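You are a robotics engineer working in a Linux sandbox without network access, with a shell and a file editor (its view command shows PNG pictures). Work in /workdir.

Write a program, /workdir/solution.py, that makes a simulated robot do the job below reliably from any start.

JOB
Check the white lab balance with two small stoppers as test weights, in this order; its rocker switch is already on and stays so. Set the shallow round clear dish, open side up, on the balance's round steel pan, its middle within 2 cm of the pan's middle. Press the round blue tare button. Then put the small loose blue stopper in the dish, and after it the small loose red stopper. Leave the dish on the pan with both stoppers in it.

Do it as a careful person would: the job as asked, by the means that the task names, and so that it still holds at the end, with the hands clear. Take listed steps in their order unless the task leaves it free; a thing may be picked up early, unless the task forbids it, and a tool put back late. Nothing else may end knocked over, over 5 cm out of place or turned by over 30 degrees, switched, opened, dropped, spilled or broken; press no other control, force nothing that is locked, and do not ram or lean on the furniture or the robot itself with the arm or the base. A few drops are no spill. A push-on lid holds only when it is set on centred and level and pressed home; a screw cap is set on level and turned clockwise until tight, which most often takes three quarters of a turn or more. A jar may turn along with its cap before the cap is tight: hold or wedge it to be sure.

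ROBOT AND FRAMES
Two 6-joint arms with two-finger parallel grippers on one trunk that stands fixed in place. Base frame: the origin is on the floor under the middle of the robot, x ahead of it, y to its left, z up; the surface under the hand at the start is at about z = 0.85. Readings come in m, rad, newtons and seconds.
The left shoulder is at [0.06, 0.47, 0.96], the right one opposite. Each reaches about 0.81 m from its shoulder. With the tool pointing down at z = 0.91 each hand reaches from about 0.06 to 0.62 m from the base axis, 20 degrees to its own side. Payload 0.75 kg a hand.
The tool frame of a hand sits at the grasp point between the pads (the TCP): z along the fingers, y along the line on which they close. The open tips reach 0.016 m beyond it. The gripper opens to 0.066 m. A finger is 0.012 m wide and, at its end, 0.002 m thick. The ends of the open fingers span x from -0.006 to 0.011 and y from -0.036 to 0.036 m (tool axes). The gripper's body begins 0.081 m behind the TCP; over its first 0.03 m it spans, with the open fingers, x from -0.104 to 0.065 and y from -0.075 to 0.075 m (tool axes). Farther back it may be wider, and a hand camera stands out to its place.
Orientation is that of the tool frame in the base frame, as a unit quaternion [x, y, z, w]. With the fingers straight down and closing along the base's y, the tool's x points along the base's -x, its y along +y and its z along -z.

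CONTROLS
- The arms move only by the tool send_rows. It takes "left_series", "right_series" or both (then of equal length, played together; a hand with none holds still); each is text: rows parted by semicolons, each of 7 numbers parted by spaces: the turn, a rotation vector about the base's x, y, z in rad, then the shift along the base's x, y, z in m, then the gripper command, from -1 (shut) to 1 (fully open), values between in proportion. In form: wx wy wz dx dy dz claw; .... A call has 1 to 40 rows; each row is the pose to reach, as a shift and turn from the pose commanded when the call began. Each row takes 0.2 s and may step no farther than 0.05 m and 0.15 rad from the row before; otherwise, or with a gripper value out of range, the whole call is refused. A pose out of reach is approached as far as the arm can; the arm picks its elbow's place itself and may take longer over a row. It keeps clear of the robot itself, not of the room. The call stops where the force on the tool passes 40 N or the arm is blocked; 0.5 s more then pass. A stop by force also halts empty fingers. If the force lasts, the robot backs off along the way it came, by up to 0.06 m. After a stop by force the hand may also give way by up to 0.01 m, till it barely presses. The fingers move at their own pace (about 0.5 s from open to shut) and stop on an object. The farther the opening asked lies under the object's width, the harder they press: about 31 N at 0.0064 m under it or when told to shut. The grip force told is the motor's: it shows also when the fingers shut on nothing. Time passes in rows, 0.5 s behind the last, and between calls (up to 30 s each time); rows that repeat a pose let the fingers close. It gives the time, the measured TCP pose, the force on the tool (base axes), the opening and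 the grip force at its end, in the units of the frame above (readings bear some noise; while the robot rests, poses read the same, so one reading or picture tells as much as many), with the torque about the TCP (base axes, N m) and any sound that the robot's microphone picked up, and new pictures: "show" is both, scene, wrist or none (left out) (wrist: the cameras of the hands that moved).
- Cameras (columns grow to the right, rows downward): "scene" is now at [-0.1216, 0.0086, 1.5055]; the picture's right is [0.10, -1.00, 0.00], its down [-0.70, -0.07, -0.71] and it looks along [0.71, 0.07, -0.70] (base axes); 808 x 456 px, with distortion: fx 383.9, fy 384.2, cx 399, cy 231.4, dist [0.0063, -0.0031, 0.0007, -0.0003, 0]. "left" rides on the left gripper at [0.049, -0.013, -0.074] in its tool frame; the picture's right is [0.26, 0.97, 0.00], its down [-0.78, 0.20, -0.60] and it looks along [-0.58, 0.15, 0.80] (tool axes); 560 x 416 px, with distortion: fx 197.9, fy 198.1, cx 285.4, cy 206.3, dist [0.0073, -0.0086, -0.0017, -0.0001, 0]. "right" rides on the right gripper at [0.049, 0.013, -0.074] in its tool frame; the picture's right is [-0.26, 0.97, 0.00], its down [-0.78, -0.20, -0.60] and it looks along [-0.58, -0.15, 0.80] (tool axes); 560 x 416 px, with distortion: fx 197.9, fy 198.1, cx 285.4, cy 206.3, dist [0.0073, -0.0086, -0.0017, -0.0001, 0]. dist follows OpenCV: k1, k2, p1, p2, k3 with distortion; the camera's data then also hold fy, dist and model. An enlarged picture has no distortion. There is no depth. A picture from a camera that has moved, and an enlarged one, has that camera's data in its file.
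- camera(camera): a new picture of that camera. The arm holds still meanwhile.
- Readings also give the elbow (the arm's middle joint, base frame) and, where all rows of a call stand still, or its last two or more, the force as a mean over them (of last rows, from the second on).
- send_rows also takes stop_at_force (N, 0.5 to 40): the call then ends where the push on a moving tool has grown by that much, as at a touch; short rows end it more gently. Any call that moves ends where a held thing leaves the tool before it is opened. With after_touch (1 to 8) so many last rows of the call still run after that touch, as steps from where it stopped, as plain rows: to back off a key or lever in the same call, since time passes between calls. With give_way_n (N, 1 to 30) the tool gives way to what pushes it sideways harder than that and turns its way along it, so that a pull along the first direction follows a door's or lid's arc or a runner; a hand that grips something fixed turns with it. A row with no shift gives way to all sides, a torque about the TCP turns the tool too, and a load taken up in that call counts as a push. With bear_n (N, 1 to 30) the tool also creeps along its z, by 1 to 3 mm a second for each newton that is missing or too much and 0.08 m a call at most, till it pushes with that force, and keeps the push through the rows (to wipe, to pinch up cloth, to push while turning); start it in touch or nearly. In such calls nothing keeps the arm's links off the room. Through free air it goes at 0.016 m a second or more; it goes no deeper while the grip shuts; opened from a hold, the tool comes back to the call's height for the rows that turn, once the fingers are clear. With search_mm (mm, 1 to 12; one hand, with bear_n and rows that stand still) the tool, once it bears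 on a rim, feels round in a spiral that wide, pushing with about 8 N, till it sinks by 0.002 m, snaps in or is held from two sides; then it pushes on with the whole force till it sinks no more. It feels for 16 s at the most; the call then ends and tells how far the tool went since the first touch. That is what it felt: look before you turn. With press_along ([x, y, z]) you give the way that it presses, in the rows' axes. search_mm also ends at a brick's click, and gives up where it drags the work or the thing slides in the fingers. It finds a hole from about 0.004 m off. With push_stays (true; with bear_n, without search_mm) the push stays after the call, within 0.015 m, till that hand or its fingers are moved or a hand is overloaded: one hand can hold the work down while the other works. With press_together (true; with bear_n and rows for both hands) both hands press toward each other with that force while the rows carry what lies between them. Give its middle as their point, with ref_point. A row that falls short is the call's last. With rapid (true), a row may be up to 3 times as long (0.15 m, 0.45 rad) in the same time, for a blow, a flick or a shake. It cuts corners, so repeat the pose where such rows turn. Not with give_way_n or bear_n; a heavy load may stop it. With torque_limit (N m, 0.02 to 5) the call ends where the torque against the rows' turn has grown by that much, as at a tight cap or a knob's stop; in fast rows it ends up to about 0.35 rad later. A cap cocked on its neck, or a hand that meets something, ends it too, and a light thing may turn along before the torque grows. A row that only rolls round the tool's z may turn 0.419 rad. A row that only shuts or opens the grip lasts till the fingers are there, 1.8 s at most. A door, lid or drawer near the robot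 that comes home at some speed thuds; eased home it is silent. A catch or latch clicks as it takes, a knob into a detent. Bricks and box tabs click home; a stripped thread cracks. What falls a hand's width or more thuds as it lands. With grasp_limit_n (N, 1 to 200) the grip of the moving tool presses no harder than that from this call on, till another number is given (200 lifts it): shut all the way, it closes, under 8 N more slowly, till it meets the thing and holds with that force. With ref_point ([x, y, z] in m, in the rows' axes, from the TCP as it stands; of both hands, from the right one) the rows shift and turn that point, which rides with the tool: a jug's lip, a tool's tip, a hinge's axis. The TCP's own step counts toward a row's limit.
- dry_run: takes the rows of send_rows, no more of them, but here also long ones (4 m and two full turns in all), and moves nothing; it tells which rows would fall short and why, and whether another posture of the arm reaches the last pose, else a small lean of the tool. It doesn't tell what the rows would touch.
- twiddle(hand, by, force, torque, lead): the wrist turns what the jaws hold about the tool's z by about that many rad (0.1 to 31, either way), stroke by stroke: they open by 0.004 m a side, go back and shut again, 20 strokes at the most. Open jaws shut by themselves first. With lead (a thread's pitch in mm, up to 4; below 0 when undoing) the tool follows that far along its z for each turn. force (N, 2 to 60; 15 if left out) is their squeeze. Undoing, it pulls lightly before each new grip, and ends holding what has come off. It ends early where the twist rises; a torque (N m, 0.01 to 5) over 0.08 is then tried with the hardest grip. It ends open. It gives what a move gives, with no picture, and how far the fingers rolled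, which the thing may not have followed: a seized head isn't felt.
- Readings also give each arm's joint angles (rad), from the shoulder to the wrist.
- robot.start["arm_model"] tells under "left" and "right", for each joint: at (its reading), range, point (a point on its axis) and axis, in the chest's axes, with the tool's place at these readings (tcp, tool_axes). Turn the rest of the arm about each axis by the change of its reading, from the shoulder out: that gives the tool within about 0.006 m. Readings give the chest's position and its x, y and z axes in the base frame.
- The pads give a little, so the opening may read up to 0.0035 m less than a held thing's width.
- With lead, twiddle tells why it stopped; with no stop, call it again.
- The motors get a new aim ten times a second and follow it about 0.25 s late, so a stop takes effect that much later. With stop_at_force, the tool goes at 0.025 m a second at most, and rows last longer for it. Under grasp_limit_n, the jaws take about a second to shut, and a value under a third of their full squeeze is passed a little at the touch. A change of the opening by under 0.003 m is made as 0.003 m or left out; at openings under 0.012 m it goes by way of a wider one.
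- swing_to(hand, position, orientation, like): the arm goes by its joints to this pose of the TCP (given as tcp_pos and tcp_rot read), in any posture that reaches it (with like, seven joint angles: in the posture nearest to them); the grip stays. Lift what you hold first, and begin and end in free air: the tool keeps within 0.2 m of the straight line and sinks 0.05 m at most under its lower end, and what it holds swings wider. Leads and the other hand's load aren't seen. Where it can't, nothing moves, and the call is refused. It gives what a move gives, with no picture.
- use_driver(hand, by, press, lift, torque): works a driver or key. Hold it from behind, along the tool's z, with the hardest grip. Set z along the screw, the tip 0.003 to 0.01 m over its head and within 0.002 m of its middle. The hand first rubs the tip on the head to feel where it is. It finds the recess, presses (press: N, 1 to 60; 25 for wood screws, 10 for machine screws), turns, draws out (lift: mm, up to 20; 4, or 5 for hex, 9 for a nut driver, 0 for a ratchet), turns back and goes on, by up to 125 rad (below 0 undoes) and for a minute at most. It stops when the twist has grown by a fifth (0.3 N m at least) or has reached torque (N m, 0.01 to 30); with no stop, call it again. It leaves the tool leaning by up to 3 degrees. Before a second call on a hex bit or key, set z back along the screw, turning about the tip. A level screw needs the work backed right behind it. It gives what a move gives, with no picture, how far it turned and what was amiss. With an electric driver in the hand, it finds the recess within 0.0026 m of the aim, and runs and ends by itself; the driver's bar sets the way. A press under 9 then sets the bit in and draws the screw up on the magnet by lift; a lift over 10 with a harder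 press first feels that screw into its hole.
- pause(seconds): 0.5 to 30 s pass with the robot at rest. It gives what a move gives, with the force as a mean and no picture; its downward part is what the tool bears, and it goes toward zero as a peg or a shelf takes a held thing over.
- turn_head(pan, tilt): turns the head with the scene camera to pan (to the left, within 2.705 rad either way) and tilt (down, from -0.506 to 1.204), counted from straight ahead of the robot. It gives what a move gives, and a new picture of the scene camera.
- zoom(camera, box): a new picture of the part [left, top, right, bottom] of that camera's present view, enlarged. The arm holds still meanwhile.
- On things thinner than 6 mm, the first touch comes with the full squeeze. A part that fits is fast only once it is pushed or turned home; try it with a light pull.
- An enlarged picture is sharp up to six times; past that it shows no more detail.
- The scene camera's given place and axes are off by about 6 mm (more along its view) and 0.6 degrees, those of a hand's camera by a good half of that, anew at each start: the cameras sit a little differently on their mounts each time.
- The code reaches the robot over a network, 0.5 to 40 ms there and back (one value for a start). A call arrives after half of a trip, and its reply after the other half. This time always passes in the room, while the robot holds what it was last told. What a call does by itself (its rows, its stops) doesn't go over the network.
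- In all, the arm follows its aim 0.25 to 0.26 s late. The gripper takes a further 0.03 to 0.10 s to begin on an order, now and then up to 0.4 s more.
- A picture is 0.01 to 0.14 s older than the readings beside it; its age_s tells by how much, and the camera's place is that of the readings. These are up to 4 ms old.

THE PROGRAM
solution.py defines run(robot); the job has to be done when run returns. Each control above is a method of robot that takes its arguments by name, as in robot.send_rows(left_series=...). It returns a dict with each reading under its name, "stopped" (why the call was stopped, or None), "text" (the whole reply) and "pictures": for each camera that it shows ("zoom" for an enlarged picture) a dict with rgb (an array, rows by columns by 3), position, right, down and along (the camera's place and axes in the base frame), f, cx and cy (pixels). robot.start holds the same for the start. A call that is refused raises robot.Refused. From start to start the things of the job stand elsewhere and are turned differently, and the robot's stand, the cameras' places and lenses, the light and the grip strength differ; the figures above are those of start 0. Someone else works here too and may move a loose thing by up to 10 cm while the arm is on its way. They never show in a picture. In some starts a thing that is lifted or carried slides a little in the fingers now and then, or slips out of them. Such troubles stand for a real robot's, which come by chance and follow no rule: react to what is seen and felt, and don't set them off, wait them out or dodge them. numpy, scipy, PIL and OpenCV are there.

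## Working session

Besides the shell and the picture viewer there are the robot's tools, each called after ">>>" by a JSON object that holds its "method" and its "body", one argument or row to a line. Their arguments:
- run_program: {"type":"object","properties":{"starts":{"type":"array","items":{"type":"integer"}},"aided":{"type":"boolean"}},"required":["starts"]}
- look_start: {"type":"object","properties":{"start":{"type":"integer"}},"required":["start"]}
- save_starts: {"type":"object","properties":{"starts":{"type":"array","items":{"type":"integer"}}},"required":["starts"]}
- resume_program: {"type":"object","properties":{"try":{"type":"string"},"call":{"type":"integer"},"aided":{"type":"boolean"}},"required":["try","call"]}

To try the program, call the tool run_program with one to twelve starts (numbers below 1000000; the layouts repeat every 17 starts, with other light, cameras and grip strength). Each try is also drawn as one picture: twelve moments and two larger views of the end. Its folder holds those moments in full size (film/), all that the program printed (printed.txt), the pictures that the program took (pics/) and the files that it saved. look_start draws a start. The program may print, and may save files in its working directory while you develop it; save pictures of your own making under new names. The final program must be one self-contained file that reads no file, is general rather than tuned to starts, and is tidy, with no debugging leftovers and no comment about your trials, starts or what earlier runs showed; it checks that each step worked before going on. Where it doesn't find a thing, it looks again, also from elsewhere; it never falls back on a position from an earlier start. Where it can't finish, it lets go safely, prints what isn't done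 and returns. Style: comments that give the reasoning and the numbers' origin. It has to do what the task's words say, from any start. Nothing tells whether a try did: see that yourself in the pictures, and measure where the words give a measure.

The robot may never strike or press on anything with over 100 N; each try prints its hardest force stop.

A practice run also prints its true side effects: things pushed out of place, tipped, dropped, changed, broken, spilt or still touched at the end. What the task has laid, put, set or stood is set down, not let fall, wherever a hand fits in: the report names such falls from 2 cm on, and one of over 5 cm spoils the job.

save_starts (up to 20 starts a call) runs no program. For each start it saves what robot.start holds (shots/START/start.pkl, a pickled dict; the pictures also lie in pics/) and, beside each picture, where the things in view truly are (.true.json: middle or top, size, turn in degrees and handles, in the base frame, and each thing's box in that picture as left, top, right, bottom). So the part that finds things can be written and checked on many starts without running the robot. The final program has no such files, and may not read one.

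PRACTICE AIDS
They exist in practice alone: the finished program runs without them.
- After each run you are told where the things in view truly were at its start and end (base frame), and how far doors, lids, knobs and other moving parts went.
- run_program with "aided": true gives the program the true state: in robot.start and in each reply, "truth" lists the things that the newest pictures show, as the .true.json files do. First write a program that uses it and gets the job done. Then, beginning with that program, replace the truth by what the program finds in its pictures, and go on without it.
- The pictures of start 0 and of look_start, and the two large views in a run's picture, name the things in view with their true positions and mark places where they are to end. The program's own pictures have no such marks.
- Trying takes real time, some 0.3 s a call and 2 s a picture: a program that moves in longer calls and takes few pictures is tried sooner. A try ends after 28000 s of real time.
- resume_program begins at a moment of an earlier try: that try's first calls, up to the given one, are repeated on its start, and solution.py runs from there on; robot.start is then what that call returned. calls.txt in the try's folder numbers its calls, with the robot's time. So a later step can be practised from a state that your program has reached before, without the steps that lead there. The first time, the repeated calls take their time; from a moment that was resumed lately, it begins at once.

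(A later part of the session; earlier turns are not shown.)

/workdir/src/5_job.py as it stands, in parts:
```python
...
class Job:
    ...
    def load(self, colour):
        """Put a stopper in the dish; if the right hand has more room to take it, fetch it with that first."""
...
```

>>> {"method": "run_program", "body": {
  "starts": [170003,170005,170007,170010,170012,170013,340016,340015,510001,680000],
  "aided": false
}}

```text
start 170003: the program ran to its end; ended at 191 s after 138 calls; force stops 0; side effects: none; picture: runs/020_start170003/film.png
truly, at the start (base frame, m): petri dish middle [0.301, 0.052, 0.857], turned 77.0 degrees; balance pan top [0.62, 0.26, 0.913], turned -90.0 degrees; balance tare button middle [0.51, 0.226, 0.904], slid to -0.0 (shut 0.0, open 0.002); spare stopper middle [0.438, -0.092, 0.859], turned 5.0 degrees; spare stopper middle [0.435, 0.232, 0.859], turned -172.0 degrees; glass thermometer middle [0.41, -0.005, 0.854], turned 0.0 degrees; hotplate stir dial middle [0.488, -0.055, 0.9], turned to 0.0 degrees (shut 0.0, open 180.0); hotplate heat dial middle [0.488, 0.035, 0.9], turned to 270.0 degrees (shut 270.0, open 0.0); block heater power switch middle [0.478, -0.184, 0.878], turned to -9.0 degrees (shut -9.0, open 9.0); block heater timer button middle [0.477, -0.228, 0.878], slid to -0.0 (shut 0.0, open 0.002); balance power switch middle [0.51, 0.195, 0.903], turned to 9.0 degrees (shut -9.0, open 9.0); block heater temperature dial middle [0.468, -0.308, 0.883], turned to 0.0 degrees (shut 0.0, open 110.0); lab balance middle [0.585, 0.26, 0.878], turned -90.0 degrees; block heater middle [0.57, -0.25, 0.91], turned -90.0 degrees; hotplate middle [0.63, -0.01, 0.9], turned -90.0 degrees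; balance pan middle [0.62, 0.26, 0.907], turned -90.0 degrees
truly, at the end (base frame, m): petri dish middle [0.621, 0.263, 0.92], turned 116.0 degrees; balance pan top [0.62, 0.26, 0.913], turned -90.0 degrees; balance tare button middle [0.51, 0.226, 0.904], slid to -0.0 (shut 0.0, open 0.002); spare stopper middle [0.634, 0.26, 0.926], turned 109.0 degrees; spare stopper middle [0.605, 0.265, 0.926], turned -150.0 degrees; colorimeter filter dial middle [0.514, -0.516, 0.921], turned to 0.0 degrees (shut 0.0, open 110.0); colorimeter read button middle [0.51, -0.461, 0.912], slid to -0.0 (shut 0.0, open 0.002); colorimeter zero button middle [0.51, -0.423, 0.912], slid to -0.0 (shut 0.0, open 0.002); colorimeter power switch middle [0.479, -0.52, 0.881], turned to -9.0 degrees (shut -9.0, open 9.0); block heater temperature dial middle [0.468, -0.308, 0.883], turned to 0.0 degrees (shut 0.0, open 110.0); vortex mixer mode dial middle [0.478, -0.647, 0.883], turned to 50.0 degrees (shut 0.0, open 100.0); colorimeter lid middle [0.619, -0.435, 0.96], turned to -0.0 degrees (shut 0.0, open 100.0); cream colorimeter middle [0.575, -0.475, 0.88], turned -90.0 degrees; vortex mixer cup middle [0.577, -0.675, 0.951], slid to -0.0 (shut 0.0, open 0.003); vortex mixer speed dial middle [0.478, -0.702, 0.883], turned to 0.0 degrees (shut 0.0, open 140.0); block heater timer button middle [0.477, -0.228, 0.878], slid to -0.0 (shut 0.0, open 0.002)
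truly, parts that move: balance tare button slides from 0 (shut) to 2 (open) mm: -0 at the start, -0 to 2.5 on the way, -0 at the end; hotplate stir dial turns from 0 (shut) to 180 (open) degrees: 0 at the start, 0 to 0 on the way, 0 at the end; hotplate heat dial turns from 270 (shut) to 0 (open) degrees: 270 at the start, 270 to 270 on the way, 270 at the end; block heater power switch turns from -9 (shut) to 9 (open) degrees: -9 at the start, -9 to -9 on the way, -9 at the end; block heater timer button slides from 0 (shut) to 2 (open) mm: -0 at the start, -0 to -0 on the way, -0 at the end; balance power switch turns from -9 (shut) to 9 (open) degrees: 9 at the start, 9 to 9 on the way, 9 at the end; block heater temperature dial turns from 0 (shut) to 110 (open) degrees: 0 at the start, 0 to 0 on the way, 0 at the end; colorimeter zero button slides from 0 (shut) to 2 (open) mm: -0 at the start, -0 to -0 on the way, -0 at the end
Setback: the dish is not where it was
Done.

start 170005: the program ran to its end; ended at 159 s after 118 calls; force stops 0; side effects: none; picture: runs/020_start170005/film.png
truly, at the start (base frame, m): petri dish middle [0.304, 0.208, 0.857], turned 37.0 degrees; balance pan top [0.62, 0.26, 0.913], turned -90.0 degrees; balance tare button middle [0.51, 0.226, 0.904], slid to -0.0 (shut 0.0, open 0.002); spare stopper middle [0.305, -0.041, 0.859], turned 165.0 degrees; spare stopper middle [0.325, 0.09, 0.859], turned -77.0 degrees; colorimeter read button middle [0.51, -0.461, 0.912], slid to -0.0 (shut 0.0, open 0.002); colorimeter filter dial middle [0.514, -0.516, 0.921], turned to 0.0 degrees (shut 0.0, open 110.0); colorimeter zero button middle [0.51, -0.423, 0.912], slid to -0.0 (shut 0.0, open 0.002);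 colorimeter power switch middle [0.479, -0.52, 0.881], turned to -9.0 degrees (shut -9.0, open 9.0); block heater temperature dial middle [0.468, -0.308, 0.883], turned to 0.0 degrees (shut 0.0, open 110.0); cream colorimeter middle [0.575, -0.475, 0.88], turned -90.0 degrees; colorimeter lid middle [0.619, -0.435, 0.96], turned to -0.0 degrees (shut 0.0, open 100.0); vortex mixer mode dial middle [0.478, -0.647, 0.883], turned to 50.0 degrees (shut 0.0, open 100.0); vortex mixer speed dial middle [0.478, -0.702, 0.883], turned to 0.0 degrees (shut 0.0, open 140.0); vortex mixer middle [0.565, -0.675, 0.893], turned -90.0 degrees; block heater timer button middle [0.477, -0.228, 0.878], slid to -0.0 (shut 0.0, open 0.002)
truly, at the end (base frame, m): petri dish middle [0.624, 0.259, 0.92], turned 54.0 degrees; balance pan top [0.62, 0.26, 0.913], turned -90.0 degrees; balance tare button middle [0.51, 0.226, 0.904], slid to -0.0 (shut 0.0, open 0.002); spare stopper middle [0.64, 0.25, 0.926], turned -137.0 degrees; spare stopper middle [0.612, 0.262, 0.926], turned -36.0 degrees; colorimeter filter dial middle [0.514, -0.516, 0.921], turned to 0.0 degrees (shut 0.0, open 110.0); colorimeter read button middle [0.51, -0.461, 0.912], slid to -0.0 (shut 0.0, open 0.002); colorimeter zero button middle [0.51, -0.423, 0.912], slid to -0.0 (shut 0.0, open 0.002); colorimeter power switch middle [0.479, -0.52, 0.881], turned to -9.0 degrees (shut -9.0, open 9.0); block heater temperature dial middle [0.468, -0.308, 0.883], turned to 0.0 degrees (shut 0.0, open 110.0); vortex mixer mode dial middle [0.478, -0.647, 0.883], turned to 50.0 degrees (shut 0.0, open 100.0); colorimeter lid middle [0.619, -0.435, 0.96], turned to -0.0 degrees (shut 0.0, open 100.0); cream colorimeter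 middle [0.575, -0.475, 0.88], turned -90.0 degrees; vortex mixer speed dial middle [0.478, -0.702, 0.883], turned to 0.0 degrees (shut 0.0, open 140.0); vortex mixer cup middle [0.577, -0.675, 0.951], slid to -0.0 (shut 0.0, open 0.003); block heater timer button middle [0.477, -0.228, 0.878], slid to -0.0 (shut 0.0, open 0.002)
truly, parts that move: balance tare button slides from 0 (shut) to 2 (open) mm: -0 at the start, -0 to 2.5 on the way, -0 at the end; colorimeter read button slides from 0 (shut) to 2 (open) mm: -0 at the start, -0 to -0 on the way, -0 at the end; colorimeter filter dial turns from 0 (shut) to 110 (open) degrees: 0 at the start, 0 to 0 on the way, 0 at the end; colorimeter zero button slides from 0 (shut) to 2 (open) mm: -0 at the start, -0 to -0 on the way, -0 at the end; colorimeter power switch turns from -9 (shut) to 9 (open) degrees: -9 at the start, -9 to -9 on the way, -9 at the end; block heater temperature dial turns from 0 (shut) to 110 (open) degrees: 0 at the start, 0 to 0 on the way, 0 at the end; colorimeter lid turns from 0 (shut) to 100 (open) degrees: -0 at the start, -0 to -0 on the way, -0 at the end; vortex mixer mode dial turns from 0 (shut) to 100 (open) degrees: 50 at the start, 50 to 50 on the way, 50 at the end
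Setback: the blue stopper is not where it was
Done.

start 170007: the program ran to its end; ended at 179 s after 134 calls; force stops 0; side effects: none; picture: runs/020_start170007/film.png
truly, at the start (base frame, m): petri dish middle [0.286, 0.183, 0.857], turned 169.0 degrees; balance pan top [0.62, 0.26, 0.913], turned -90.0 degrees; balance tare button middle [0.51, 0.226, 0.904], slid to -0.0 (shut 0.0, open 0.002); spare stopper middle [0.375, -0.175, 0.859], turned -87.0 degrees; spare stopper middle [0.438, 0.345, 0.859], turned -1.0 degrees; colorimeter read button middle [0.51, -0.461, 0.912], slid to -0.0 (shut 0.0, open 0.002); colorimeter filter dial middle [0.514, -0.516, 0.921], turned to 0.0 degrees (shut 0.0, open 110.0); colorimeter zero button middle [0.51, -0.423, 0.912], slid to -0.0 (shut 0.0, open 0.002); colorimeter power switch middle [0.479, -0.52, 0.881], turned to -9.0 degrees (shut -9.0, open 9.0); cream colorimeter middle [0.575, -0.475, 0.88], turned -90.0 degrees; block heater temperature dial middle [0.468, -0.308, 0.883], turned to 0.0 degrees (shut 0.0, open 110.0); colorimeter lid middle [0.619, -0.435, 0.96], turned to -0.0 degrees (shut 0.0, open 100.0); vortex mixer speed dial middle [0.478, -0.702, 0.883], turned to 0.0 degrees (shut 0.0, open 140.0); vortex mixer middle [0.565, -0.675, 0.893], turned -90.0 degrees; block heater timer button middle [0.477, -0.228, 0.878], slid to -0.0 (shut 0.0, open 0.002); block heater middle [0.57, -0.25, 0.91], turned -90.0 degrees
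truly, at the end (base frame, m): petri dish middle [0.622, 0.254, 0.92], turned -179.0 degrees; balance pan top [0.62, 0.26, 0.913], turned -90.0 degrees; balance tare button middle [0.51, 0.226, 0.904], slid to -0.0 (shut 0.0, open 0.002); spare stopper middle [0.638, 0.25, 0.926], turned -5.0 degrees; spare stopper middle [0.609, 0.255, 0.926], turned -4.0 degrees; colorimeter read button middle [0.51, -0.461, 0.912], slid to -0.0 (shut 0.0, open 0.002); colorimeter filter dial middle [0.514, -0.516, 0.921], turned to 0.0 degrees (shut 0.0, open 110.0); colorimeter zero button middle [0.51, -0.423, 0.912], slid to -0.0 (shut 0.0, open 0.002); colorimeter power switch middle [0.479, -0.52, 0.881], turned to -9.0 degrees (shut -9.0, open 9.0); block heater temperature dial middle [0.468, -0.308, 0.883], turned to 0.0 degrees (shut 0.0, open 110.0); vortex mixer mode dial middle [0.478, -0.647, 0.883], turned to 50.0 degrees (shut 0.0, open 100.0); colorimeter lid middle [0.619, -0.435, 0.96], turned to -0.0 degrees (shut 0.0, open 100.0); cream colorimeter middle [0.575, -0.475, 0.88], turned -90.0 degrees; block heater timer button middle [0.477, -0.228, 0.878], slid to -0.0 (shut 0.0, open 0.002); vortex mixer speed dial middle [0.478, -0.702, 0.883], turned to 0.0 degrees (shut 0.0, open 140.0); vortex mixer cup middle [0.577, -0.675, 0.951], slid to -0.0 (shut 0.0, open 0.003)
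truly, parts that move: balance tare button slides from 0 (shut) to 2 (open) mm: -0 at the start, -0 to 2.5 on the way, -0 at the end; colorimeter read button slides from 0 (shut) to 2 (open) mm: -0 at the start, -0 to -0 on the way, -0 at the end; colorimeter filter dial turns from 0 (shut) to 110 (open) degrees: 0 at the start, 0 to 0 on the way, 0 at the end; colorimeter zero button slides from 0 (shut) to 2 (open) mm: -0 at the start, -0 to -0 on the way, -0 at the end; colorimeter power switch turns from -9 (shut) to 9 (open) degrees: -9 at the start, -9 to -9 on the way, -9 at the end; block heater temperature dial turns from 0 (shut) to 110 (open) degrees: 0 at the start, 0 to 0 on the way, 0 at the end; colorimeter lid turns from 0 (shut) to 100 (open) degrees: -0 at the start, -0 to -0 on the way, -0 at the end; vortex mixer speed dial turns from 0 (shut) to 140 (open) degrees: 0 at the start, 0 to 0 on the way, 0 at the end
Setback: the blue stopper is not where it was
Done.

start 170010: the program ran to its end; ended at 196 s after 139 calls; force stops 0; side effects: none; picture: runs/020_start170010/film.png
truly, at the start (base frame, m): petri dish middle [0.278, 0.042, 0.857], turned 49.0 degrees; balance pan top [0.62, 0.26, 0.913], turned -90.0 degrees; balance tare button middle [0.51, 0.226, 0.904], slid to -0.0 (shut 0.0, open 0.002); spare stopper middle [0.299, -0.169, 0.859], turned 137.0 degrees; spare stopper middle [0.381, 0.165, 0.859], turned 5.0 degrees; glass thermometer middle [0.41, -0.005, 0.854], turned 0.0 degrees; hotplate stir dial middle [0.488, -0.055, 0.9], turned to 0.0 degrees (shut 0.0, open 180.0); hotplate heat dial middle [0.488, 0.035, 0.9], turned to 270.0 degrees (shut 270.0, open 0.0); balance power switch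 middle [0.51, 0.195, 0.903], turned to 9.0 degrees (shut -9.0, open 9.0); block heater power switch middle [0.478, -0.184, 0.878], turned to -9.0 degrees (shut -9.0, open 9.0); lab balance middle [0.585, 0.26, 0.878], turned -90.0 degrees; balance pan middle [0.62, 0.26, 0.907], turned -90.0 degrees; block heater timer button middle [0.477, -0.228, 0.878], slid to -0.0 (shut 0.0, open 0.002); block heater temperature dial middle [0.468, -0.308, 0.883], turned to 0.0 degrees (shut 0.0, open 110.0); hotplate middle [0.63, -0.01, 0.9], turned -90.0 degrees; block heater middle [0.57, -0.25, 0.91], turned -90.0 degrees
truly, at the end (base frame, m): petri dish middle [0.628, 0.268, 0.92], turned 85.0 degrees; balance pan top [0.62, 0.26, 0.913], turned -90.0 degrees; balance tare button middle [0.51, 0.226, 0.904], slid to -0.0 (shut 0.0, open 0.002); spare stopper middle [0.637, 0.26, 0.924], turned -110.0 degrees; spare stopper middle [0.615, 0.274, 0.926], turned 25.0 degrees; colorimeter filter dial middle [0.514, -0.516, 0.921], turned to 0.0 degrees (shut 0.0, open 110.0); colorimeter read button middle [0.51, -0.461, 0.912], slid to -0.0 (shut 0.0, open 0.002); colorimeter zero button middle [0.51, -0.423, 0.912], slid to -0.0 (shut 0.0, open 0.002); colorimeter power switch middle [0.479, -0.52, 0.881], turned to -9.0 degrees (shut -9.0, open 9.0); block heater temperature dial middle [0.468, -0.308, 0.883], turned to 0.0 degrees (shut 0.0, open 110.0); vortex mixer mode dial middle [0.478, -0.647, 0.883], turned to 50.0 degrees (shut 0.0, open 100.0); colorimeter lid middle [0.619, -0.435, 0.96], turned to -0.0 degrees (shut 0.0, open 100.0); cream colorimeter middle [0.575, -0.475, 0.88], turned -90.0 degrees; vortex mixer cup middle [0.577, -0.675, 0.951], slid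 to -0.0 (shut 0.0, open 0.003); vortex mixer speed dial middle [0.478, -0.702, 0.883], turned to 0.0 degrees (shut 0.0, open 140.0); block heater timer button middle [0.477, -0.228, 0.878], slid to -0.0 (shut 0.0, open 0.002)
truly, parts that move: balance tare button slides from 0 (shut) to 2 (open) mm: -0 at the start, -0 to 2.5 on the way, -0 at the end; hotplate stir dial turns from 0 (shut) to 180 (open) degrees: 0 at the start, 0 to 0 on the way, 0 at the end; hotplate heat dial turns from 270 (shut) to 0 (open) degrees: 270 at the start, 270 to 270 on the way, 270 at the end; balance power switch turns from -9 (shut) to 9 (open) degrees: 9 at the start, 9 to 9 on the way, 9 at the end; block heater power switch turns from -9 (shut) to 9 (open) degrees: -9 at the start, -9 to -9 on the way, -9 at the end; block heater timer button slides from 0 (shut) to 2 (open) mm: -0 at the start, -0 to -0 on the way, -0 at the end; block heater temperature dial turns from 0 (shut) to 110 (open) degrees: 0 at the start, 0 to 0 on the way, 0 at the end; colorimeter lid turns from 0 (shut) to 100 (open) degrees: -0 at the start, -0 to -0 on the way, -0 at the end
Setback: the blue stopper is not where it was
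Done.

start 170012: the program ran to its end; ended at 145 s after 107 calls; force stops 0; side effects: none; picture: runs/020_start170012/film.png
truly, at the start (base frame, m): petri dish middle [0.3, 0.129, 0.857], turned -118.0 degrees; balance pan top [0.62, 0.26, 0.913], turned -90.0 degrees; balance tare button middle [0.51, 0.226, 0.904], slid to -0.0 (shut 0.0, open 0.002); spare stopper middle [0.291, -0.114, 0.859], turned 36.0 degrees; spare stopper middle [0.439, 0.234, 0.859], turned -164.0 degrees; glass thermometer middle [0.41, -0.005, 0.854], turned 0.0 degrees; hotplate heat dial middle [0.488, 0.035, 0.9], turned to 270.0 degrees (shut 270.0, open 0.0); hotplate stir dial middle [0.488, -0.055, 0.9], turned to 0.0 degrees (shut 0.0, open 180.0); block heater power switch middle [0.478, -0.184, 0.878], turned to -9.0 degrees (shut -9.0, open 9.0); balance power switch middle [0.51, 0.195, 0.903], turned to 9.0 degrees (shut -9.0, open 9.0); block heater timer button middle [0.477, -0.228, 0.878], slid to -0.0 (shut 0.0, open 0.002); hotplate middle [0.63, -0.01, 0.9], turned -90.0 degrees; lab balance middle [0.585, 0.26, 0.878], turned -90.0 degrees; balance pan middle [0.62, 0.26, 0.907], turned -90.0 degrees; block heater middle [0.57, -0.25, 0.91], turned -90.0 degrees
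truly, at the end (base frame, m): petri dish middle [0.625, 0.254, 0.92], turned -95.0 degrees; balance pan top [0.62, 0.26, 0.913], turned -90.0 degrees; balance tare button middle [0.51, 0.226, 0.904], slid to -0.0 (shut 0.0, open 0.002); spare stopper middle [0.642, 0.25, 0.926], turned 85.0 degrees; spare stopper middle [0.611, 0.257, 0.926], turned -145.0 degrees; colorimeter filter dial middle [0.514, -0.516, 0.921], turned to 0.0 degrees (shut 0.0, open 110.0); colorimeter read button middle [0.51, -0.461, 0.912], slid to -0.0 (shut 0.0, open 0.002); colorimeter zero button middle [0.51, -0.423, 0.912], slid to -0.0 (shut 0.0, open 0.002); colorimeter power switch middle [0.479, -0.52, 0.881], turned to -9.0 degrees (shut -9.0, open 9.0); block heater temperature dial middle [0.468, -0.308, 0.883], turned to 0.0 degrees (shut 0.0, open 110.0); vortex mixer mode dial middle [0.478, -0.647, 0.883], turned to 50.0 degrees (shut 0.0, open 100.0); colorimeter lid middle [0.619, -0.435, 0.96], turned to -0.0 degrees (shut 0.0, open 100.0); cream colorimeter middle [0.575, -0.475, 0.88], turned -90.0 degrees; vortex mixer speed dial middle [0.478, -0.702, 0.883], turned to 0.0 degrees (shut 0.0, open 140.0); vortex mixer cup middle [0.577, -0.675, 0.951], slid to -0.0 (shut 0.0, open 0.003); block heater timer button middle [0.477, -0.228, 0.878], slid to -0.0 (shut 0.0, open 0.002)
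truly, parts that move: balance tare button slides from 0 (shut) to 2 (open) mm: -0 at the start, -0 to 2.5 on the way, -0 at the end; hotplate heat dial turns from 270 (shut) to 0 (open) degrees: 270 at the start, 270 to 270 on the way, 270 at the end; hotplate stir dial turns from 0 (shut) to 180 (open) degrees: 0 at the start, 0 to 0 on the way, 0 at the end; block heater power switch turns from -9 (shut) to 9 (open) degrees: -9 at the start, -9 to -9 on the way, -9 at the end; balance power switch turns from -9 (shut) to 9 (open) degrees: 9 at the start, 9 to 9 on the way, 9 at the end; block heater timer button slides from 0 (shut) to 2 (open) mm: -0 at the start, -0 to -0 on the way, -0 at the end; colorimeter filter dial turns from 0 (shut) to 110 (open) degrees: 0 at the start, 0 to 0 on the way, 0 at the end; colorimeter read button slides from 0 (shut) to 2 (open) mm: -0 at the start, -0 to -0 on the way, -0 at the end
Done.

start 170013: the program ran to its end; ended at 160 s after 115 calls; force stops 0; side effects: none; picture: runs/020_start170013/film.png
truly, at the start (base frame, m): petri dish middle [0.32, 0.016, 0.857], turned -175.0 degrees; balance pan top [0.62, 0.26, 0.913], turned -90.0 degrees; balance tare button middle [0.51, 0.226, 0.904], slid to -0.0 (shut 0.0, open 0.002); spare stopper middle [0.304, -0.117, 0.859], turned -161.0 degrees; spare stopper middle [0.294, 0.276, 0.859], turned 57.0 degrees; glass thermometer middle [0.41, -0.005, 0.854], turned 0.0 degrees; hotplate stir dial middle [0.488, -0.055, 0.9], turned to 0.0 degrees (shut 0.0, open 180.0); hotplate heat dial middle [0.488, 0.035, 0.9], turned to 270.0 degrees (shut 270.0, open 0.0); balance power switch middle [0.51, 0.195, 0.903], turned to 9.0 degrees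 (shut -9.0, open 9.0); block heater power switch middle [0.477, -0.184, 0.878], turned to -9.0 degrees (shut -9.0, open 9.0); block heater timer button middle [0.477, -0.228, 0.878], slid to -0.0 (shut 0.0, open 0.002); lab balance middle [0.585, 0.26, 0.878], turned -90.0 degrees; balance pan middle [0.62, 0.26, 0.907], turned -90.0 degrees; block heater temperature dial middle [0.468, -0.308, 0.883], turned to 0.0 degrees (shut 0.0, open 110.0); hotplate middle [0.63, -0.01, 0.9], turned -90.0 degrees; block heater middle [0.57, -0.25, 0.91], turned -90.0 degrees
truly, at the end (base frame, m): petri dish middle [0.62, 0.257, 0.92], turned -128.0 degrees; balance pan top [0.62, 0.26, 0.913], turned -90.0 degrees; balance tare button middle [0.51, 0.226, 0.904], slid to -0.0 (shut 0.0, open 0.002); spare stopper middle [0.636, 0.253, 0.926], turned -112.0 degrees; spare stopper middle [0.607, 0.259, 0.926], turned 79.0 degrees; colorimeter filter dial middle [0.514, -0.516, 0.921], turned to 0.0 degrees (shut 0.0, open 110.0); colorimeter read button middle [0.51, -0.461, 0.912], slid to -0.0 (shut 0.0, open 0.002); colorimeter zero button middle [0.51, -0.423, 0.912], slid to -0.0 (shut 0.0, open 0.002); colorimeter power switch middle [0.478, -0.52, 0.881], turned to -9.0 degrees (shut -9.0, open 9.0); block heater temperature dial middle [0.468, -0.308, 0.883], turned to 0.0 degrees (shut 0.0, open 110.0); vortex mixer mode dial middle [0.477, -0.648, 0.883], turned to 50.0 degrees (shut 0.0, open 100.0); colorimeter lid middle [0.619, -0.435, 0.96], turned to -0.0 degrees (shut 0.0, open 100.0); cream colorimeter middle [0.575, -0.475, 0.88], turned -90.0 degrees; vortex mixer speed dial middle [0.477, -0.703, 0.883], turned to 0.0 degrees (shut 0.0, open 140.0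); vortex mixer cup middle [0.577, -0.675, 0.951], slid to -0.0 (shut 0.0, open 0.003); block heater timer button middle [0.477, -0.228, 0.878], slid to -0.0 (shut 0.0, open 0.002)
truly, parts that move: balance tare button slides from 0 (shut) to 2 (open) mm: -0 at the start, -0 to 2.5 on the way, -0 at the end; hotplate stir dial turns from 0 (shut) to 180 (open) degrees: 0 at the start, 0 to 0 on the way, 0 at the end; hotplate heat dial turns from 270 (shut) to 0 (open) degrees: 270 at the start, 270 to 270 on the way, 270 at the end; balance power switch turns from -9 (shut) to 9 (open) degrees: 9 at the start, 9 to 9 on the way, 9 at the end; block heater power switch turns from -9 (shut) to 9 (open) degrees: -9 at the start, -9 to -9 on the way, -9 at the end; block heater timer button slides from 0 (shut) to 2 (open) mm: -0 at the start, -0 to -0 on the way, -0 at the end; block heater temperature dial turns from 0 (shut) to 110 (open) degrees: 0 at the start, 0 to 0 on the way, 0 at the end; colorimeter filter dial turns from 0 (shut) to 110 (open) degrees: 0 at the start, 0 to 0 on the way, 0 at the end
Setback: the dish is not where it was
Done.

start 340016: the program ran to its end; ended at 138 s after 102 calls; force stops 0; side effects: none; picture: runs/020_start340016/film.png
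truly, at the start (base frame, m): petri dish middle [0.341, 0.146, 0.857], turned -147.0 degrees; balance pan top [0.62, 0.26, 0.913], turned -90.0 degrees; balance tare button middle [0.51, 0.226, 0.904], slid to -0.0 (shut 0.0, open 0.002); spare stopper middle [0.283, -0.147, 0.859], turned 30.0 degrees; spare stopper middle [0.433, 0.202, 0.859], turned 56.0 degrees; glass thermometer middle [0.41, -0.005, 0.854], turned 0.0 degrees; hotplate heat dial middle [0.488, 0.035, 0.9], turned to 270.0 degrees (shut 270.0, open 0.0); hotplate stir dial middle [0.488, -0.055, 0.9], turned to 0.0 degrees (shut 0.0, open 180.0); balance power switch middle [0.51, 0.195, 0.903], turned to 9.0 degrees (shut -9.0, open 9.0); block heater power switch middle [0.478, -0.184, 0.878], turned to -9.0 degrees (shut -9.0, open 9.0); block heater timer button middle [0.477, -0.228, 0.878], slid to -0.0 (shut 0.0, open 0.002); lab balance middle [0.585, 0.26, 0.878], turned -90.0 degrees; balance pan middle [0.62, 0.26, 0.907], turned -90.0 degrees; hotplate middle [0.63, -0.01, 0.9], turned -90.0 degrees; block heater temperature dial middle [0.468, -0.308, 0.883], turned to 0.0 degrees (shut 0.0, open 110.0); block heater middle [0.57, -0.25, 0.91], turned -90.0 degrees
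truly, at the end (base frame, m): petri dish middle [0.623, 0.262, 0.92], turned -105.0 degrees; balance pan top [0.62, 0.26, 0.913], turned -90.0 degrees; balance tare button middle [0.51, 0.226, 0.904], slid to -0.0 (shut 0.0, open 0.002); spare stopper middle [0.639, 0.256, 0.926], turned 80.0 degrees; spare stopper middle [0.609, 0.267, 0.926], turned 77.0 degrees; colorimeter filter dial middle [0.514, -0.516, 0.921], turned to 0.0 degrees (shut 0.0, open 110.0); colorimeter read button middle [0.51, -0.461, 0.912], slid to -0.0 (shut 0.0, open 0.002); colorimeter zero button middle [0.51, -0.423, 0.912], slid to -0.0 (shut 0.0, open 0.002); colorimeter power switch middle [0.479, -0.52, 0.881], turned to -9.0 degrees (shut -9.0, open 9.0); block heater temperature dial middle [0.468, -0.308, 0.883], turned to 0.0 degrees (shut 0.0, open 110.0); vortex mixer mode dial middle [0.478, -0.647, 0.883], turned to 50.0 degrees (shut 0.0, open 100.0); colorimeter lid middle [0.619, -0.435, 0.96], turned to -0.0 degrees (shut 0.0, open 100.0); cream colorimeter middle [0.575, -0.475, 0.88], turned -90.0 degrees; vortex mixer speed dial middle [0.478, -0.702, 0.883], turned to 0.0 degrees (shut 0.0, open 140.0); vortex mixer cup middle [0.577, -0.675, 0.951], slid to -0.0 (shut 0.0, open 0.003); block heater timer button middle [0.477, -0.228, 0.878], slid to -0.0 (shut 0.0, open 0.002)
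truly, parts that move: balance tare button slides from 0 (shut) to 2 (open) mm: -0 at the start, -0 to 2.5 on the way, -0 at the end; hotplate heat dial turns from 270 (shut) to 0 (open) degrees: 270 at the start, 270 to 270 on the way, 270 at the end; hotplate stir dial turns from 0 (shut) to 180 (open) degrees: 0 at the start, 0 to 0 on the way, 0 at the end; balance power switch turns from -9 (shut) to 9 (open) degrees: 9 at the start, 9 to 9 on the way, 9 at the end; block heater power switch turns from -9 (shut) to 9 (open) degrees: -9 at the start, -9 to -9 on the way, -9 at the end; block heater timer button slides from 0 (shut) to 2 (open) mm: -0 at the start, -0 to -0 on the way, -0 at the end; block heater temperature dial turns from 0 (shut) to 110 (open) degrees: 0 at the start, 0 to 0 on the way, 0 at the end; colorimeter filter dial turns from 0 (shut) to 110 (open) degrees: 0 at the start, 0 to 0 on the way, 0 at the end
Done.

start 340015: the program ran to its end; ended at 172 s after 131 calls; force stops 0; side effects: none; picture: runs/020_start340015/film.png
truly, at the start (base frame, m): petri dish middle [0.279, 0.203, 0.857], turned -146.0 degrees; balance pan top [0.62, 0.26, 0.913], turned -90.0 degrees; balance tare button middle [0.51, 0.226, 0.904], slid to -0.0 (shut 0.0, open 0.002); spare stopper middle [0.45, -0.077, 0.859], turned -86.0 degrees; spare stopper middle [0.297, 0.308, 0.859], turned -85.0 degrees; colorimeter read button middle [0.51, -0.461, 0.912], slid to -0.0 (shut 0.0, open 0.002); colorimeter filter dial middle [0.514, -0.516, 0.921], turned to 0.0 degrees (shut 0.0, open 110.0); colorimeter zero button middle [0.51, -0.423, 0.912], slid to -0.0 (shut 0.0, open 0.002); colorimeter power switch middle [0.479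, -0.52, 0.881], turned to -9.0 degrees (shut -9.0, open 9.0); block heater temperature dial middle [0.468, -0.308, 0.883], turned to 0.0 degrees (shut 0.0, open 110.0); cream colorimeter middle [0.575, -0.475, 0.88], turned -90.0 degrees; colorimeter lid middle [0.619, -0.435, 0.96], turned to -0.0 degrees (shut 0.0, open 100.0); vortex mixer mode dial middle [0.478, -0.647, 0.883], turned to 50.0 degrees (shut 0.0, open 100.0); vortex mixer speed dial middle [0.478, -0.702, 0.883], turned to 0.0 degrees (shut 0.0, open 140.0); block heater timer button middle [0.477, -0.228, 0.878], slid to -0.0 (shut 0.0, open 0.002); vortex mixer middle [0.565, -0.675, 0.893], turned -90.0 degrees
truly, at the end (base frame, m): petri dish middle [0.629, 0.256, 0.92], turned -121.0 degrees; balance pan top [0.62, 0.26, 0.913], turned -90.0 degrees; balance tare button middle [0.51, 0.226, 0.904], slid to -0.0 (shut 0.0, open 0.002); spare stopper middle [0.645, 0.255, 0.926], turned 16.0 degrees; spare stopper middle [0.617, 0.256, 0.926], turned -37.0 degrees; colorimeter filter dial middle [0.514, -0.516, 0.921], turned to 0.0 degrees (shut 0.0, open 110.0); colorimeter read button middle [0.51, -0.461, 0.912], slid to -0.0 (shut 0.0, open 0.002); colorimeter zero button middle [0.51, -0.423, 0.912], slid to -0.0 (shut 0.0, open 0.002); colorimeter power switch middle [0.479, -0.52, 0.881], turned to -9.0 degrees (shut -9.0, open 9.0); block heater temperature dial middle [0.468, -0.308, 0.883], turned to 0.0 degrees (shut 0.0, open 110.0); vortex mixer mode dial middle [0.478, -0.647, 0.883], turned to 50.0 degrees (shut 0.0, open 100.0); colorimeter lid middle [0.619, -0.435, 0.96], turned to -0.0 degrees (shut 0.0, open 100.0); cream colorimeter middle [0.575, -0.475, 0.88],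 turned -90.0 degrees; vortex mixer cup middle [0.577, -0.675, 0.951], slid to -0.0 (shut 0.0, open 0.003); vortex mixer speed dial middle [0.478, -0.702, 0.883], turned to 0.0 degrees (shut 0.0, open 140.0); block heater timer button middle [0.477, -0.228, 0.878], slid to -0.0 (shut 0.0, open 0.002)
truly, parts that move: balance tare button slides from 0 (shut) to 2 (open) mm: -0 at the start, -0 to 2.5 on the way, -0 at the end; colorimeter read button slides from 0 (shut) to 2 (open) mm: -0 at the start, -0 to -0 on the way, -0 at the end; colorimeter filter dial turns from 0 (shut) to 110 (open) degrees: 0 at the start, 0 to 0 on the way, 0 at the end; colorimeter zero button slides from 0 (shut) to 2 (open) mm: -0 at the start, -0 to -0 on the way, -0 at the end; colorimeter power switch turns from -9 (shut) to 9 (open) degrees: -9 at the start, -9 to -9 on the way, -9 at the end; block heater temperature dial turns from 0 (shut) to 110 (open) degrees: 0 at the start, 0 to 0 on the way, 0 at the end; colorimeter lid turns from 0 (shut) to 100 (open) degrees: -0 at the start, -0 to -0 on the way, -0 at the end; vortex mixer mode dial turns from 0 (shut) to 100 (open) degrees: 50 at the start, 50 to 50 on the way, 50 at the end
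Done.

start 510001: the program ran to its end; ended at 155 s after 116 calls; force stops 0; side effects: none; picture: runs/020_start510001/film.png
truly, at the start (base frame, m): petri dish middle [0.292, 0.094, 0.857], turned 90.0 degrees; balance pan top [0.62, 0.26, 0.913], turned -90.0 degrees; balance tare button middle [0.51, 0.226, 0.904], slid to -0.0 (shut 0.0, open 0.002); spare stopper middle [0.439, 0.044, 0.859], turned 41.0 degrees; spare stopper middle [0.435, 0.272, 0.859], turned -102.0 degrees; glass thermometer middle [0.41, -0.005, 0.854], turned 0.0 degrees; hotplate stir dial middle [0.488, -0.055, 0.9], turned to 0.0 degrees (shut 0.0, open 180.0); hotplate heat dial middle [0.488, 0.035, 0.9], turned to 270.0 degrees (shut 270.0, open 0.0); block heater power switch middle [0.477, -0.184, 0.878], turned to -9.0 degrees (shut -9.0, open 9.0); balance power switch middle [0.51, 0.195, 0.903], turned to 9.0 degrees (shut -9.0, open 9.0); block heater timer button middle [0.477, -0.228, 0.878], slid to -0.0 (shut 0.0, open 0.002); block heater temperature dial middle [0.468, -0.308, 0.883], turned to 0.0 degrees (shut 0.0, open 110.0); lab balance middle [0.585, 0.26, 0.878], turned -90.0 degrees; hotplate middle [0.63, -0.01, 0.9], turned -90.0 degrees; balance pan middle [0.62, 0.26, 0.907], turned -90.0 degrees; block heater middle [0.57, -0.25, 0.91], turned -90.0 degrees
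truly, at the end (base frame, m): petri dish middle [0.618, 0.259, 0.92], turned 123.0 degrees; balance pan top [0.62, 0.26, 0.913], turned -90.0 degrees; balance tare button middle [0.51, 0.226, 0.904], slid to -0.0 (shut 0.0, open 0.002); spare stopper middle [0.628, 0.257, 0.926], turned 23.0 degrees; spare stopper middle [0.605, 0.261, 0.926], turned -72.0 degrees; colorimeter filter dial middle [0.514, -0.516, 0.921], turned to 0.0 degrees (shut 0.0, open 110.0); colorimeter read button middle [0.51, -0.461, 0.912], slid to -0.0 (shut 0.0, open 0.002); colorimeter zero button middle [0.51, -0.423, 0.912], slid to -0.0 (shut 0.0, open 0.002); colorimeter power switch middle [0.478, -0.52, 0.881], turned to -9.0 degrees (shut -9.0, open 9.0); block heater temperature dial middle [0.468, -0.308, 0.883], turned to 0.0 degrees (shut 0.0, open 110.0); vortex mixer mode dial middle [0.477, -0.648, 0.883], turned to 50.0 degrees (shut 0.0, open 100.0); colorimeter lid middle [0.619, -0.435, 0.96], turned to -0.0 degrees (shut 0.0, open 100.0); cream colorimeter middle [0.575, -0.475, 0.88], turned -90.0 degrees; vortex mixer speed dial middle [0.477, -0.703, 0.883], turned to 0.0 degrees (shut 0.0, open 140.0); vortex mixer cup middle [0.577, -0.675, 0.951], slid to -0.0 (shut 0.0, open 0.003); block heater timer button middle [0.477, -0.228, 0.878], slid to -0.0 (shut 0.0, open 0.002)
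truly, parts that move: balance tare button slides from 0 (shut) to 2 (open) mm: -0 at the start, -0 to 2.5 on the way, -0 at the end; hotplate stir dial turns from 0 (shut) to 180 (open) degrees: 0 at the start, 0 to 0 on the way, 0 at the end; hotplate heat dial turns from 270 (shut) to 0 (open) degrees: 270 at the start, 270 to 270 on the way, 270 at the end; block heater power switch turns from -9 (shut) to 9 (open) degrees: -9 at the start, -9 to -9 on the way, -9 at the end; balance power switch turns from -9 (shut) to 9 (open) degrees: 9 at the start, 9 to 9 on the way, 9 at the end; block heater timer button slides from 0 (shut) to 2 (open) mm: -0 at the start, -0 to -0 on the way, -0 at the end; block heater temperature dial turns from 0 (shut) to 110 (open) degrees: 0 at the start, 0 to 0 on the way, 0 at the end; colorimeter filter dial turns from 0 (shut) to 110 (open) degrees: 0 at the start, 0 to 0 on the way, 0 at the end
Setback: the dish is not where it was
Done.

start 680000: the program ran to its end; ended at 138 s after 103 calls; force stops 0; side effects: none; picture: runs/020_start680000/film.png
truly, at the start (base frame, m): petri dish middle [0.322, 0.228, 0.857], turned -3.0 degrees; balance pan top [0.62, 0.31, 0.913], turned -90.0 degrees; balance tare button middle [0.51, 0.276, 0.904], slid to -0.0 (shut 0.0, open 0.002); spare stopper middle [0.459, 0.03, 0.859], turned -105.0 degrees; spare stopper middle [0.305, 0.356, 0.859], turned -23.0 degrees; colorimeter filter dial middle [0.514, -0.466, 0.921], turned to 0.0 degrees (shut 0.0, open 110.0); colorimeter power switch middle [0.479, -0.47, 0.881], turned to -9.0 degrees (shut -9.0, open 9.0); colorimeter read button middle [0.51, -0.411, 0.912], slid to -0.0 (shut 0.0, open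 0.002); colorimeter zero button middle [0.51, -0.373, 0.912], slid to -0.0 (shut 0.0, open 0.002); vortex mixer mode dial middle [0.478, -0.597, 0.883], turned to 50.0 degrees (shut 0.0, open 100.0); cream colorimeter middle [0.575, -0.425, 0.88], turned -90.0 degrees; colorimeter lid middle [0.619, -0.385, 0.96], turned to -0.0 degrees (shut 0.0, open 100.0); vortex mixer cup middle [0.577, -0.625, 0.951], slid to -0.0 (shut 0.0, open 0.003); vortex mixer middle [0.565, -0.625, 0.893], turned -90.0 degrees; block heater temperature dial middle [0.468, -0.258, 0.883], turned to 0.0 degrees (shut 0.0, open 110.0); balance power switch middle [0.51, 0.245, 0.903], turned to 9.0 degrees (shut -9.0, open 9.0)
truly, at the end (base frame, m): petri dish middle [0.623, 0.31, 0.92], turned 29.0 degrees; balance pan top [0.62, 0.31, 0.913], turned -90.0 degrees; balance tare button middle [0.51, 0.276, 0.904], slid to -0.0 (shut 0.0, open 0.002); spare stopper middle [0.638, 0.309, 0.926], turned -124.0 degrees; spare stopper middle [0.607, 0.311, 0.926], turned -2.0 degrees; colorimeter filter dial middle [0.514, -0.466, 0.921], turned to 0.0 degrees (shut 0.0, open 110.0); colorimeter power switch middle [0.479, -0.47, 0.881], turned to -9.0 degrees (shut -9.0, open 9.0); colorimeter read button middle [0.51, -0.411, 0.912], slid to -0.0 (shut 0.0, open 0.002); colorimeter zero button middle [0.51, -0.373, 0.912], slid to -0.0 (shut 0.0, open 0.002); vortex mixer mode dial middle [0.478, -0.597, 0.883], turned to 50.0 degrees (shut 0.0, open 100.0); vortex mixer speed dial middle [0.478, -0.652, 0.883], turned to 0.0 degrees (shut 0.0, open 140.0); vortex mixer cup middle [0.577, -0.625, 0.951], slid to -0.0 (shut 0.0, open 0.003); colorimeter lid middle [0.619, -0.385, 0.96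], turned to -0.0 degrees (shut 0.0, open 100.0); block heater temperature dial middle [0.468, -0.258, 0.883], turned to 0.0 degrees (shut 0.0, open 110.0); cream colorimeter middle [0.575, -0.425, 0.88], turned -90.0 degrees; tube stopper middle [0.522, -0.744, 0.957], turned -90.0 degrees
truly, parts that move: balance tare button slides from 0 (shut) to 2 (open) mm: -0 at the start, -0 to 2.5 on the way, -0 at the end; colorimeter filter dial turns from 0 (shut) to 110 (open) degrees: 0 at the start, 0 to 0 on the way, 0 at the end; colorimeter power switch turns from -9 (shut) to 9 (open) degrees: -9 at the start, -9 to -9 on the way, -9 at the end; colorimeter read button slides from 0 (shut) to 2 (open) mm: -0 at the start, -0 to -0 on the way, -0 at the end; colorimeter zero button slides from 0 (shut) to 2 (open) mm: -0 at the start, -0 to -0 on the way, -0 at the end; vortex mixer mode dial turns from 0 (shut) to 100 (open) degrees: 50 at the start, 50 to 50 on the way, 50 at the end; colorimeter lid turns from 0 (shut) to 100 (open) degrees: -0 at the start, -0 to -0 on the way, -0 at the end; vortex mixer cup slides from 0 (shut) to 3 (open) mm: -0 at the start, -0 to -0 on the way, -0 at the end
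Done.
```

```bash
cd /workdir && ls -la solution.py && wc -l solution.py && python -c "import ast;ast.parse(open('solution.py').read());print('parses')" && grep -nE "open\(|pickle|truth|imwrite|\.save\(" solution.py | head; ls -d */020_* 020_* 2>/dev/null; sed -n 1,40p dev/surveys.py
```

```text
-rw-r--r-- 1 agent agent 69973 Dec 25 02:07 solution.py
1401 solution.py
parses
runs/020_start170003
runs/020_start170005
runs/020_start170007
runs/020_start170010
runs/020_start170012
runs/020_start170013
runs/020_start340015
runs/020_start340016
runs/020_start510001
runs/020_start680000
# usage: surveys.py run...   replays the head surveys of a try from its saved pictures
import sys,glob,json,os,numpy as np
from PIL import Image
sys.path.insert(0,'/workdir'); import solution as S
def pic(f):
    d=json.load(open(f[:-4]+'.json')); d['rgb']=np.array(Image.open(f).convert('RGB')); return d
class R:
    def __init__(s,files): s.f=files
    def turn_head(s,**k): return {'pictures':{'scene':pic(s.f.pop(0))}}
    def zoom(s,**k): return {'pictures':{'zoom':pic(s.f.pop(0))}}
for run in sys.argv[1:]:
    files=sorted(f for f in glob.glob(f'/workdir/runs/{run}/pics/*.png') if not os.path.basename(f).startswith('000'))
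    files.sort(key=lambda f:int(os.path.basename(f).split('_')[0]))
    print(run); i=0
    while i<len(files):
        if 'scene' in files[i]:
            rest=files[i:]; n=len(rest); sc=S.Scene(R(rest)); i+=n-len(rest)
            o=sc.pan[:2]-[0.62,0.26]
            print('  ',os.path.basename(files[i-1])[:3],'dish',None if sc.dish is None else (sc.dish[:2,3]-o).round(3),*[f"{c} {(s.pose[:2,3]-o).round(3)}{' lying' if s.lying else ''}" for c,s in sc.stoppers.items()])
        else: i+=1
```

```bash
cd /workdir && for d in $(find . -maxdepth 2 -type d -name '020_*' | sort); do echo "== $d"; cat $d/printed.txt; done
```

```text
== ./runs/020_start170003
Setback: the dish is not where it was
Done.
== ./runs/020_start170005
Setback: the blue stopper is not where it was
Done.
== ./runs/020_start170007
Setback: the blue stopper is not where it was
Done.
== ./runs/020_start170010
Setback: the blue stopper is not where it was
Done.
== ./runs/020_start170012
Done.
== ./runs/020_start170013
Setback: the dish is not where it was
Done.
== ./runs/020_start340015
Done.
== ./runs/020_start340016
Done.
== ./runs/020_start510001
Setback: the dish is not where it was
Done.
== ./runs/020_start680000
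Done.
```

```bash
cd /workdir && python dev/surveys.py 020_start170003 020_start170005 020_start170007 020_start170010 020_start170013 020_start510001
```

```text
020_start170003
   007 dish [0.301 0.051] blue [ 0.44  -0.094] red [0.436 0.232]
   026 dish [0.337 0.115] blue [ 0.439 -0.094] red [0.436 0.232]
   055 dish [0.618 0.266] blue [ 0.439 -0.094] red [0.436 0.232]
   074 dish [0.618 0.266] blue [ 0.439 -0.094] red [0.436 0.232]
   108 dish [0.618 0.266] blue [0.307 0.054] red [0.435 0.232]
   135 dish [0.62  0.265] blue [0.638 0.263] red [0.435 0.232]
   163 dish [0.623 0.264] blue [0.641 0.261] red [0.611 0.267]
020_start170005
   006 dish [0.303 0.207] blue [ 0.305 -0.045] red [0.325 0.088]
   042 dish [0.623 0.261] blue [ 0.305 -0.044] red [0.325 0.088]
   061 dish [0.623 0.261] blue [ 0.305 -0.045] red [0.325 0.088]
   075 dish [0.623 0.261] blue [ 0.288 -0.104] red [0.325 0.088]
   109 dish [0.623 0.261] blue [0.643 0.253] red [0.325 0.088]
   138 dish [0.627 0.259] blue [0.647 0.252] red [0.619 0.264]
020_start170007
   006 dish [0.282 0.184] blue [ 0.368 -0.179] red [0.439 0.349]
   040 dish [0.623 0.256] blue [ 0.368 -0.179] red [0.439 0.349]
   059 dish [0.623 0.257] blue [ 0.368 -0.179] red [0.439 0.349]
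   077 dish [0.623 0.257] blue [ 0.354 -0.25 ] red [0.439 0.349]
   102 dish [0.623 0.257] blue [0.284 0.071] red [0.439 0.349]
   129 dish [0.626 0.255] blue [0.646 0.251] red [0.439 0.349]
   157 dish [0.627 0.255] blue [0.647 0.251] red [0.617 0.257]
020_start170010
   007 dish [0.278 0.044] blue [ 0.298 -0.166] red [0.382 0.167]
   044 dish [0.619 0.262] blue [ 0.298 -0.166] red [0.382 0.167]
   064 dish [0.619 0.262] blue [ 0.298 -0.166] red [0.382 0.167]
   079 dish [0.619 0.262] blue [ 0.271 -0.237] lying red [0.382 0.167]
   107 dish [0.619 0.262] blue [0.317 0.054] lying red [0.382 0.167]
   135 dish [0.625 0.268] blue [0.642 0.26 ] lying red [0.382 0.167]
   163 dish [0.628 0.267] blue [0.645 0.26 ] lying red [0.619 0.276]
020_start170013
   007 dish [0.32  0.017] blue [ 0.304 -0.116] red [0.295 0.277]
   026 dish [ 0.321 -0.042] blue [ 0.304 -0.116] red [0.295 0.277]
   059 dish [0.618 0.259] blue [ 0.304 -0.116] red [0.295 0.277]
   077 dish [0.618 0.259] blue [ 0.304 -0.116] red [0.295 0.277]
   111 dish [0.618 0.259] blue [0.638 0.256] red [0.295 0.277]
   137 dish [0.622 0.258] blue [0.642 0.255] red [0.613 0.261]
020_start510001
   007 dish [0.289 0.092] blue [0.438 0.04 ] red [0.434 0.272]
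   026 dish [0.295 0.023] blue [0.438 0.04 ] red [0.434 0.273]
   056 dish [0.617 0.26 ] blue [0.438 0.04 ] red [0.434 0.272]
   075 dish [0.617 0.26 ] blue [0.439 0.04 ] red [0.434 0.273]
   110 dish [0.618 0.26 ] blue [0.632 0.26 ] red [0.434 0.272]
   138 dish [0.622 0.259] blue [0.636 0.259] red [0.612 0.263]
```

```bash
cd /workdir/runs/020_start170010 && sed -n 55,82p calls.txt | cut -c1-200; ls pics | grep png | awk -F_ '$1>=60 && $1<=80'; python - <<'E'
import glob,os,json
from PIL import Image,ImageDraw
fs=[f for f in sorted(glob.glob('pics/*.png')) if 62<=int(os.path.basename(f)[:3])<=79]
W,H=480,340
n=len(fs); cols=4; rows=(n+cols-1)//cols
im=Image.new('RGB',(W*cols,H*rows))
for i,f in enumerate(fs):
    p=Image.open(f).convert('RGB'); p.thumbnail((W,H)); d=ImageDraw.Draw(p); d.text((4,4),os.path.basename(f),fill=(255,255,0))
    im.paste(p,((i%cols)*W,(i//cols)*H))
    j=json.load(open(f[:-4]+'.json')); print(f,[round(x,3) for x in j['position']])
im.save('/tmp/check170010.png')
E
```

```text
55 74.6 s send_rows
56 78.2 s send_rows
57 79.7 s send_rows
58 79.8 s zoom
59 81.6 s send_rows
60 82.5 s send_rows
61 82.5 s zoom
62 84.7 s send_rows
63 89.3 s send_rows
64 90.3 s turn_head
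65 90.4 s zoom
66 90.5 s zoom
67 90.6 s zoom
68 92.2 s send_rows
69 95.2 s send_rows
70 95.2 s zoom
71 98.9 s send_rows
72 100.4 s send_rows
73 100.5 s zoom
74 102.5 s send_rows
75 102.5 s zoom
76 104.3 s send_rows
77 105.7 s send_rows
78 107.4 s send_rows
79 111.8 s send_rows
80 113.2 s send_rows
81 114.3 s send_rows
82 115.3 s send_rows
061_scene.png
062_zoom.png
063_zoom.png
064_zoom.png
069_zoom.png
072_zoom.png
076_scene.png
077_zoom.png
078_zoom.png
079_zoom.png
pics/062_zoom.png [-0.125, 0.008, 1.499]
pics/063_zoom.png [-0.125, 0.008, 1.499]
pics/064_zoom.png [-0.125, 0.008, 1.499]
pics/069_zoom.png [0.242, -0.041, 0.973]
pics/072_zoom.png [0.259, -0.077, 0.934]
pics/076_scene.png [-0.125, 0.008, 1.499]
pics/077_zoom.png [-0.125, 0.008, 1.499]
pics/078_zoom.png [-0.125, 0.008, 1.499]
pics/079_zoom.png [-0.125, 0.008, 1.499]
```

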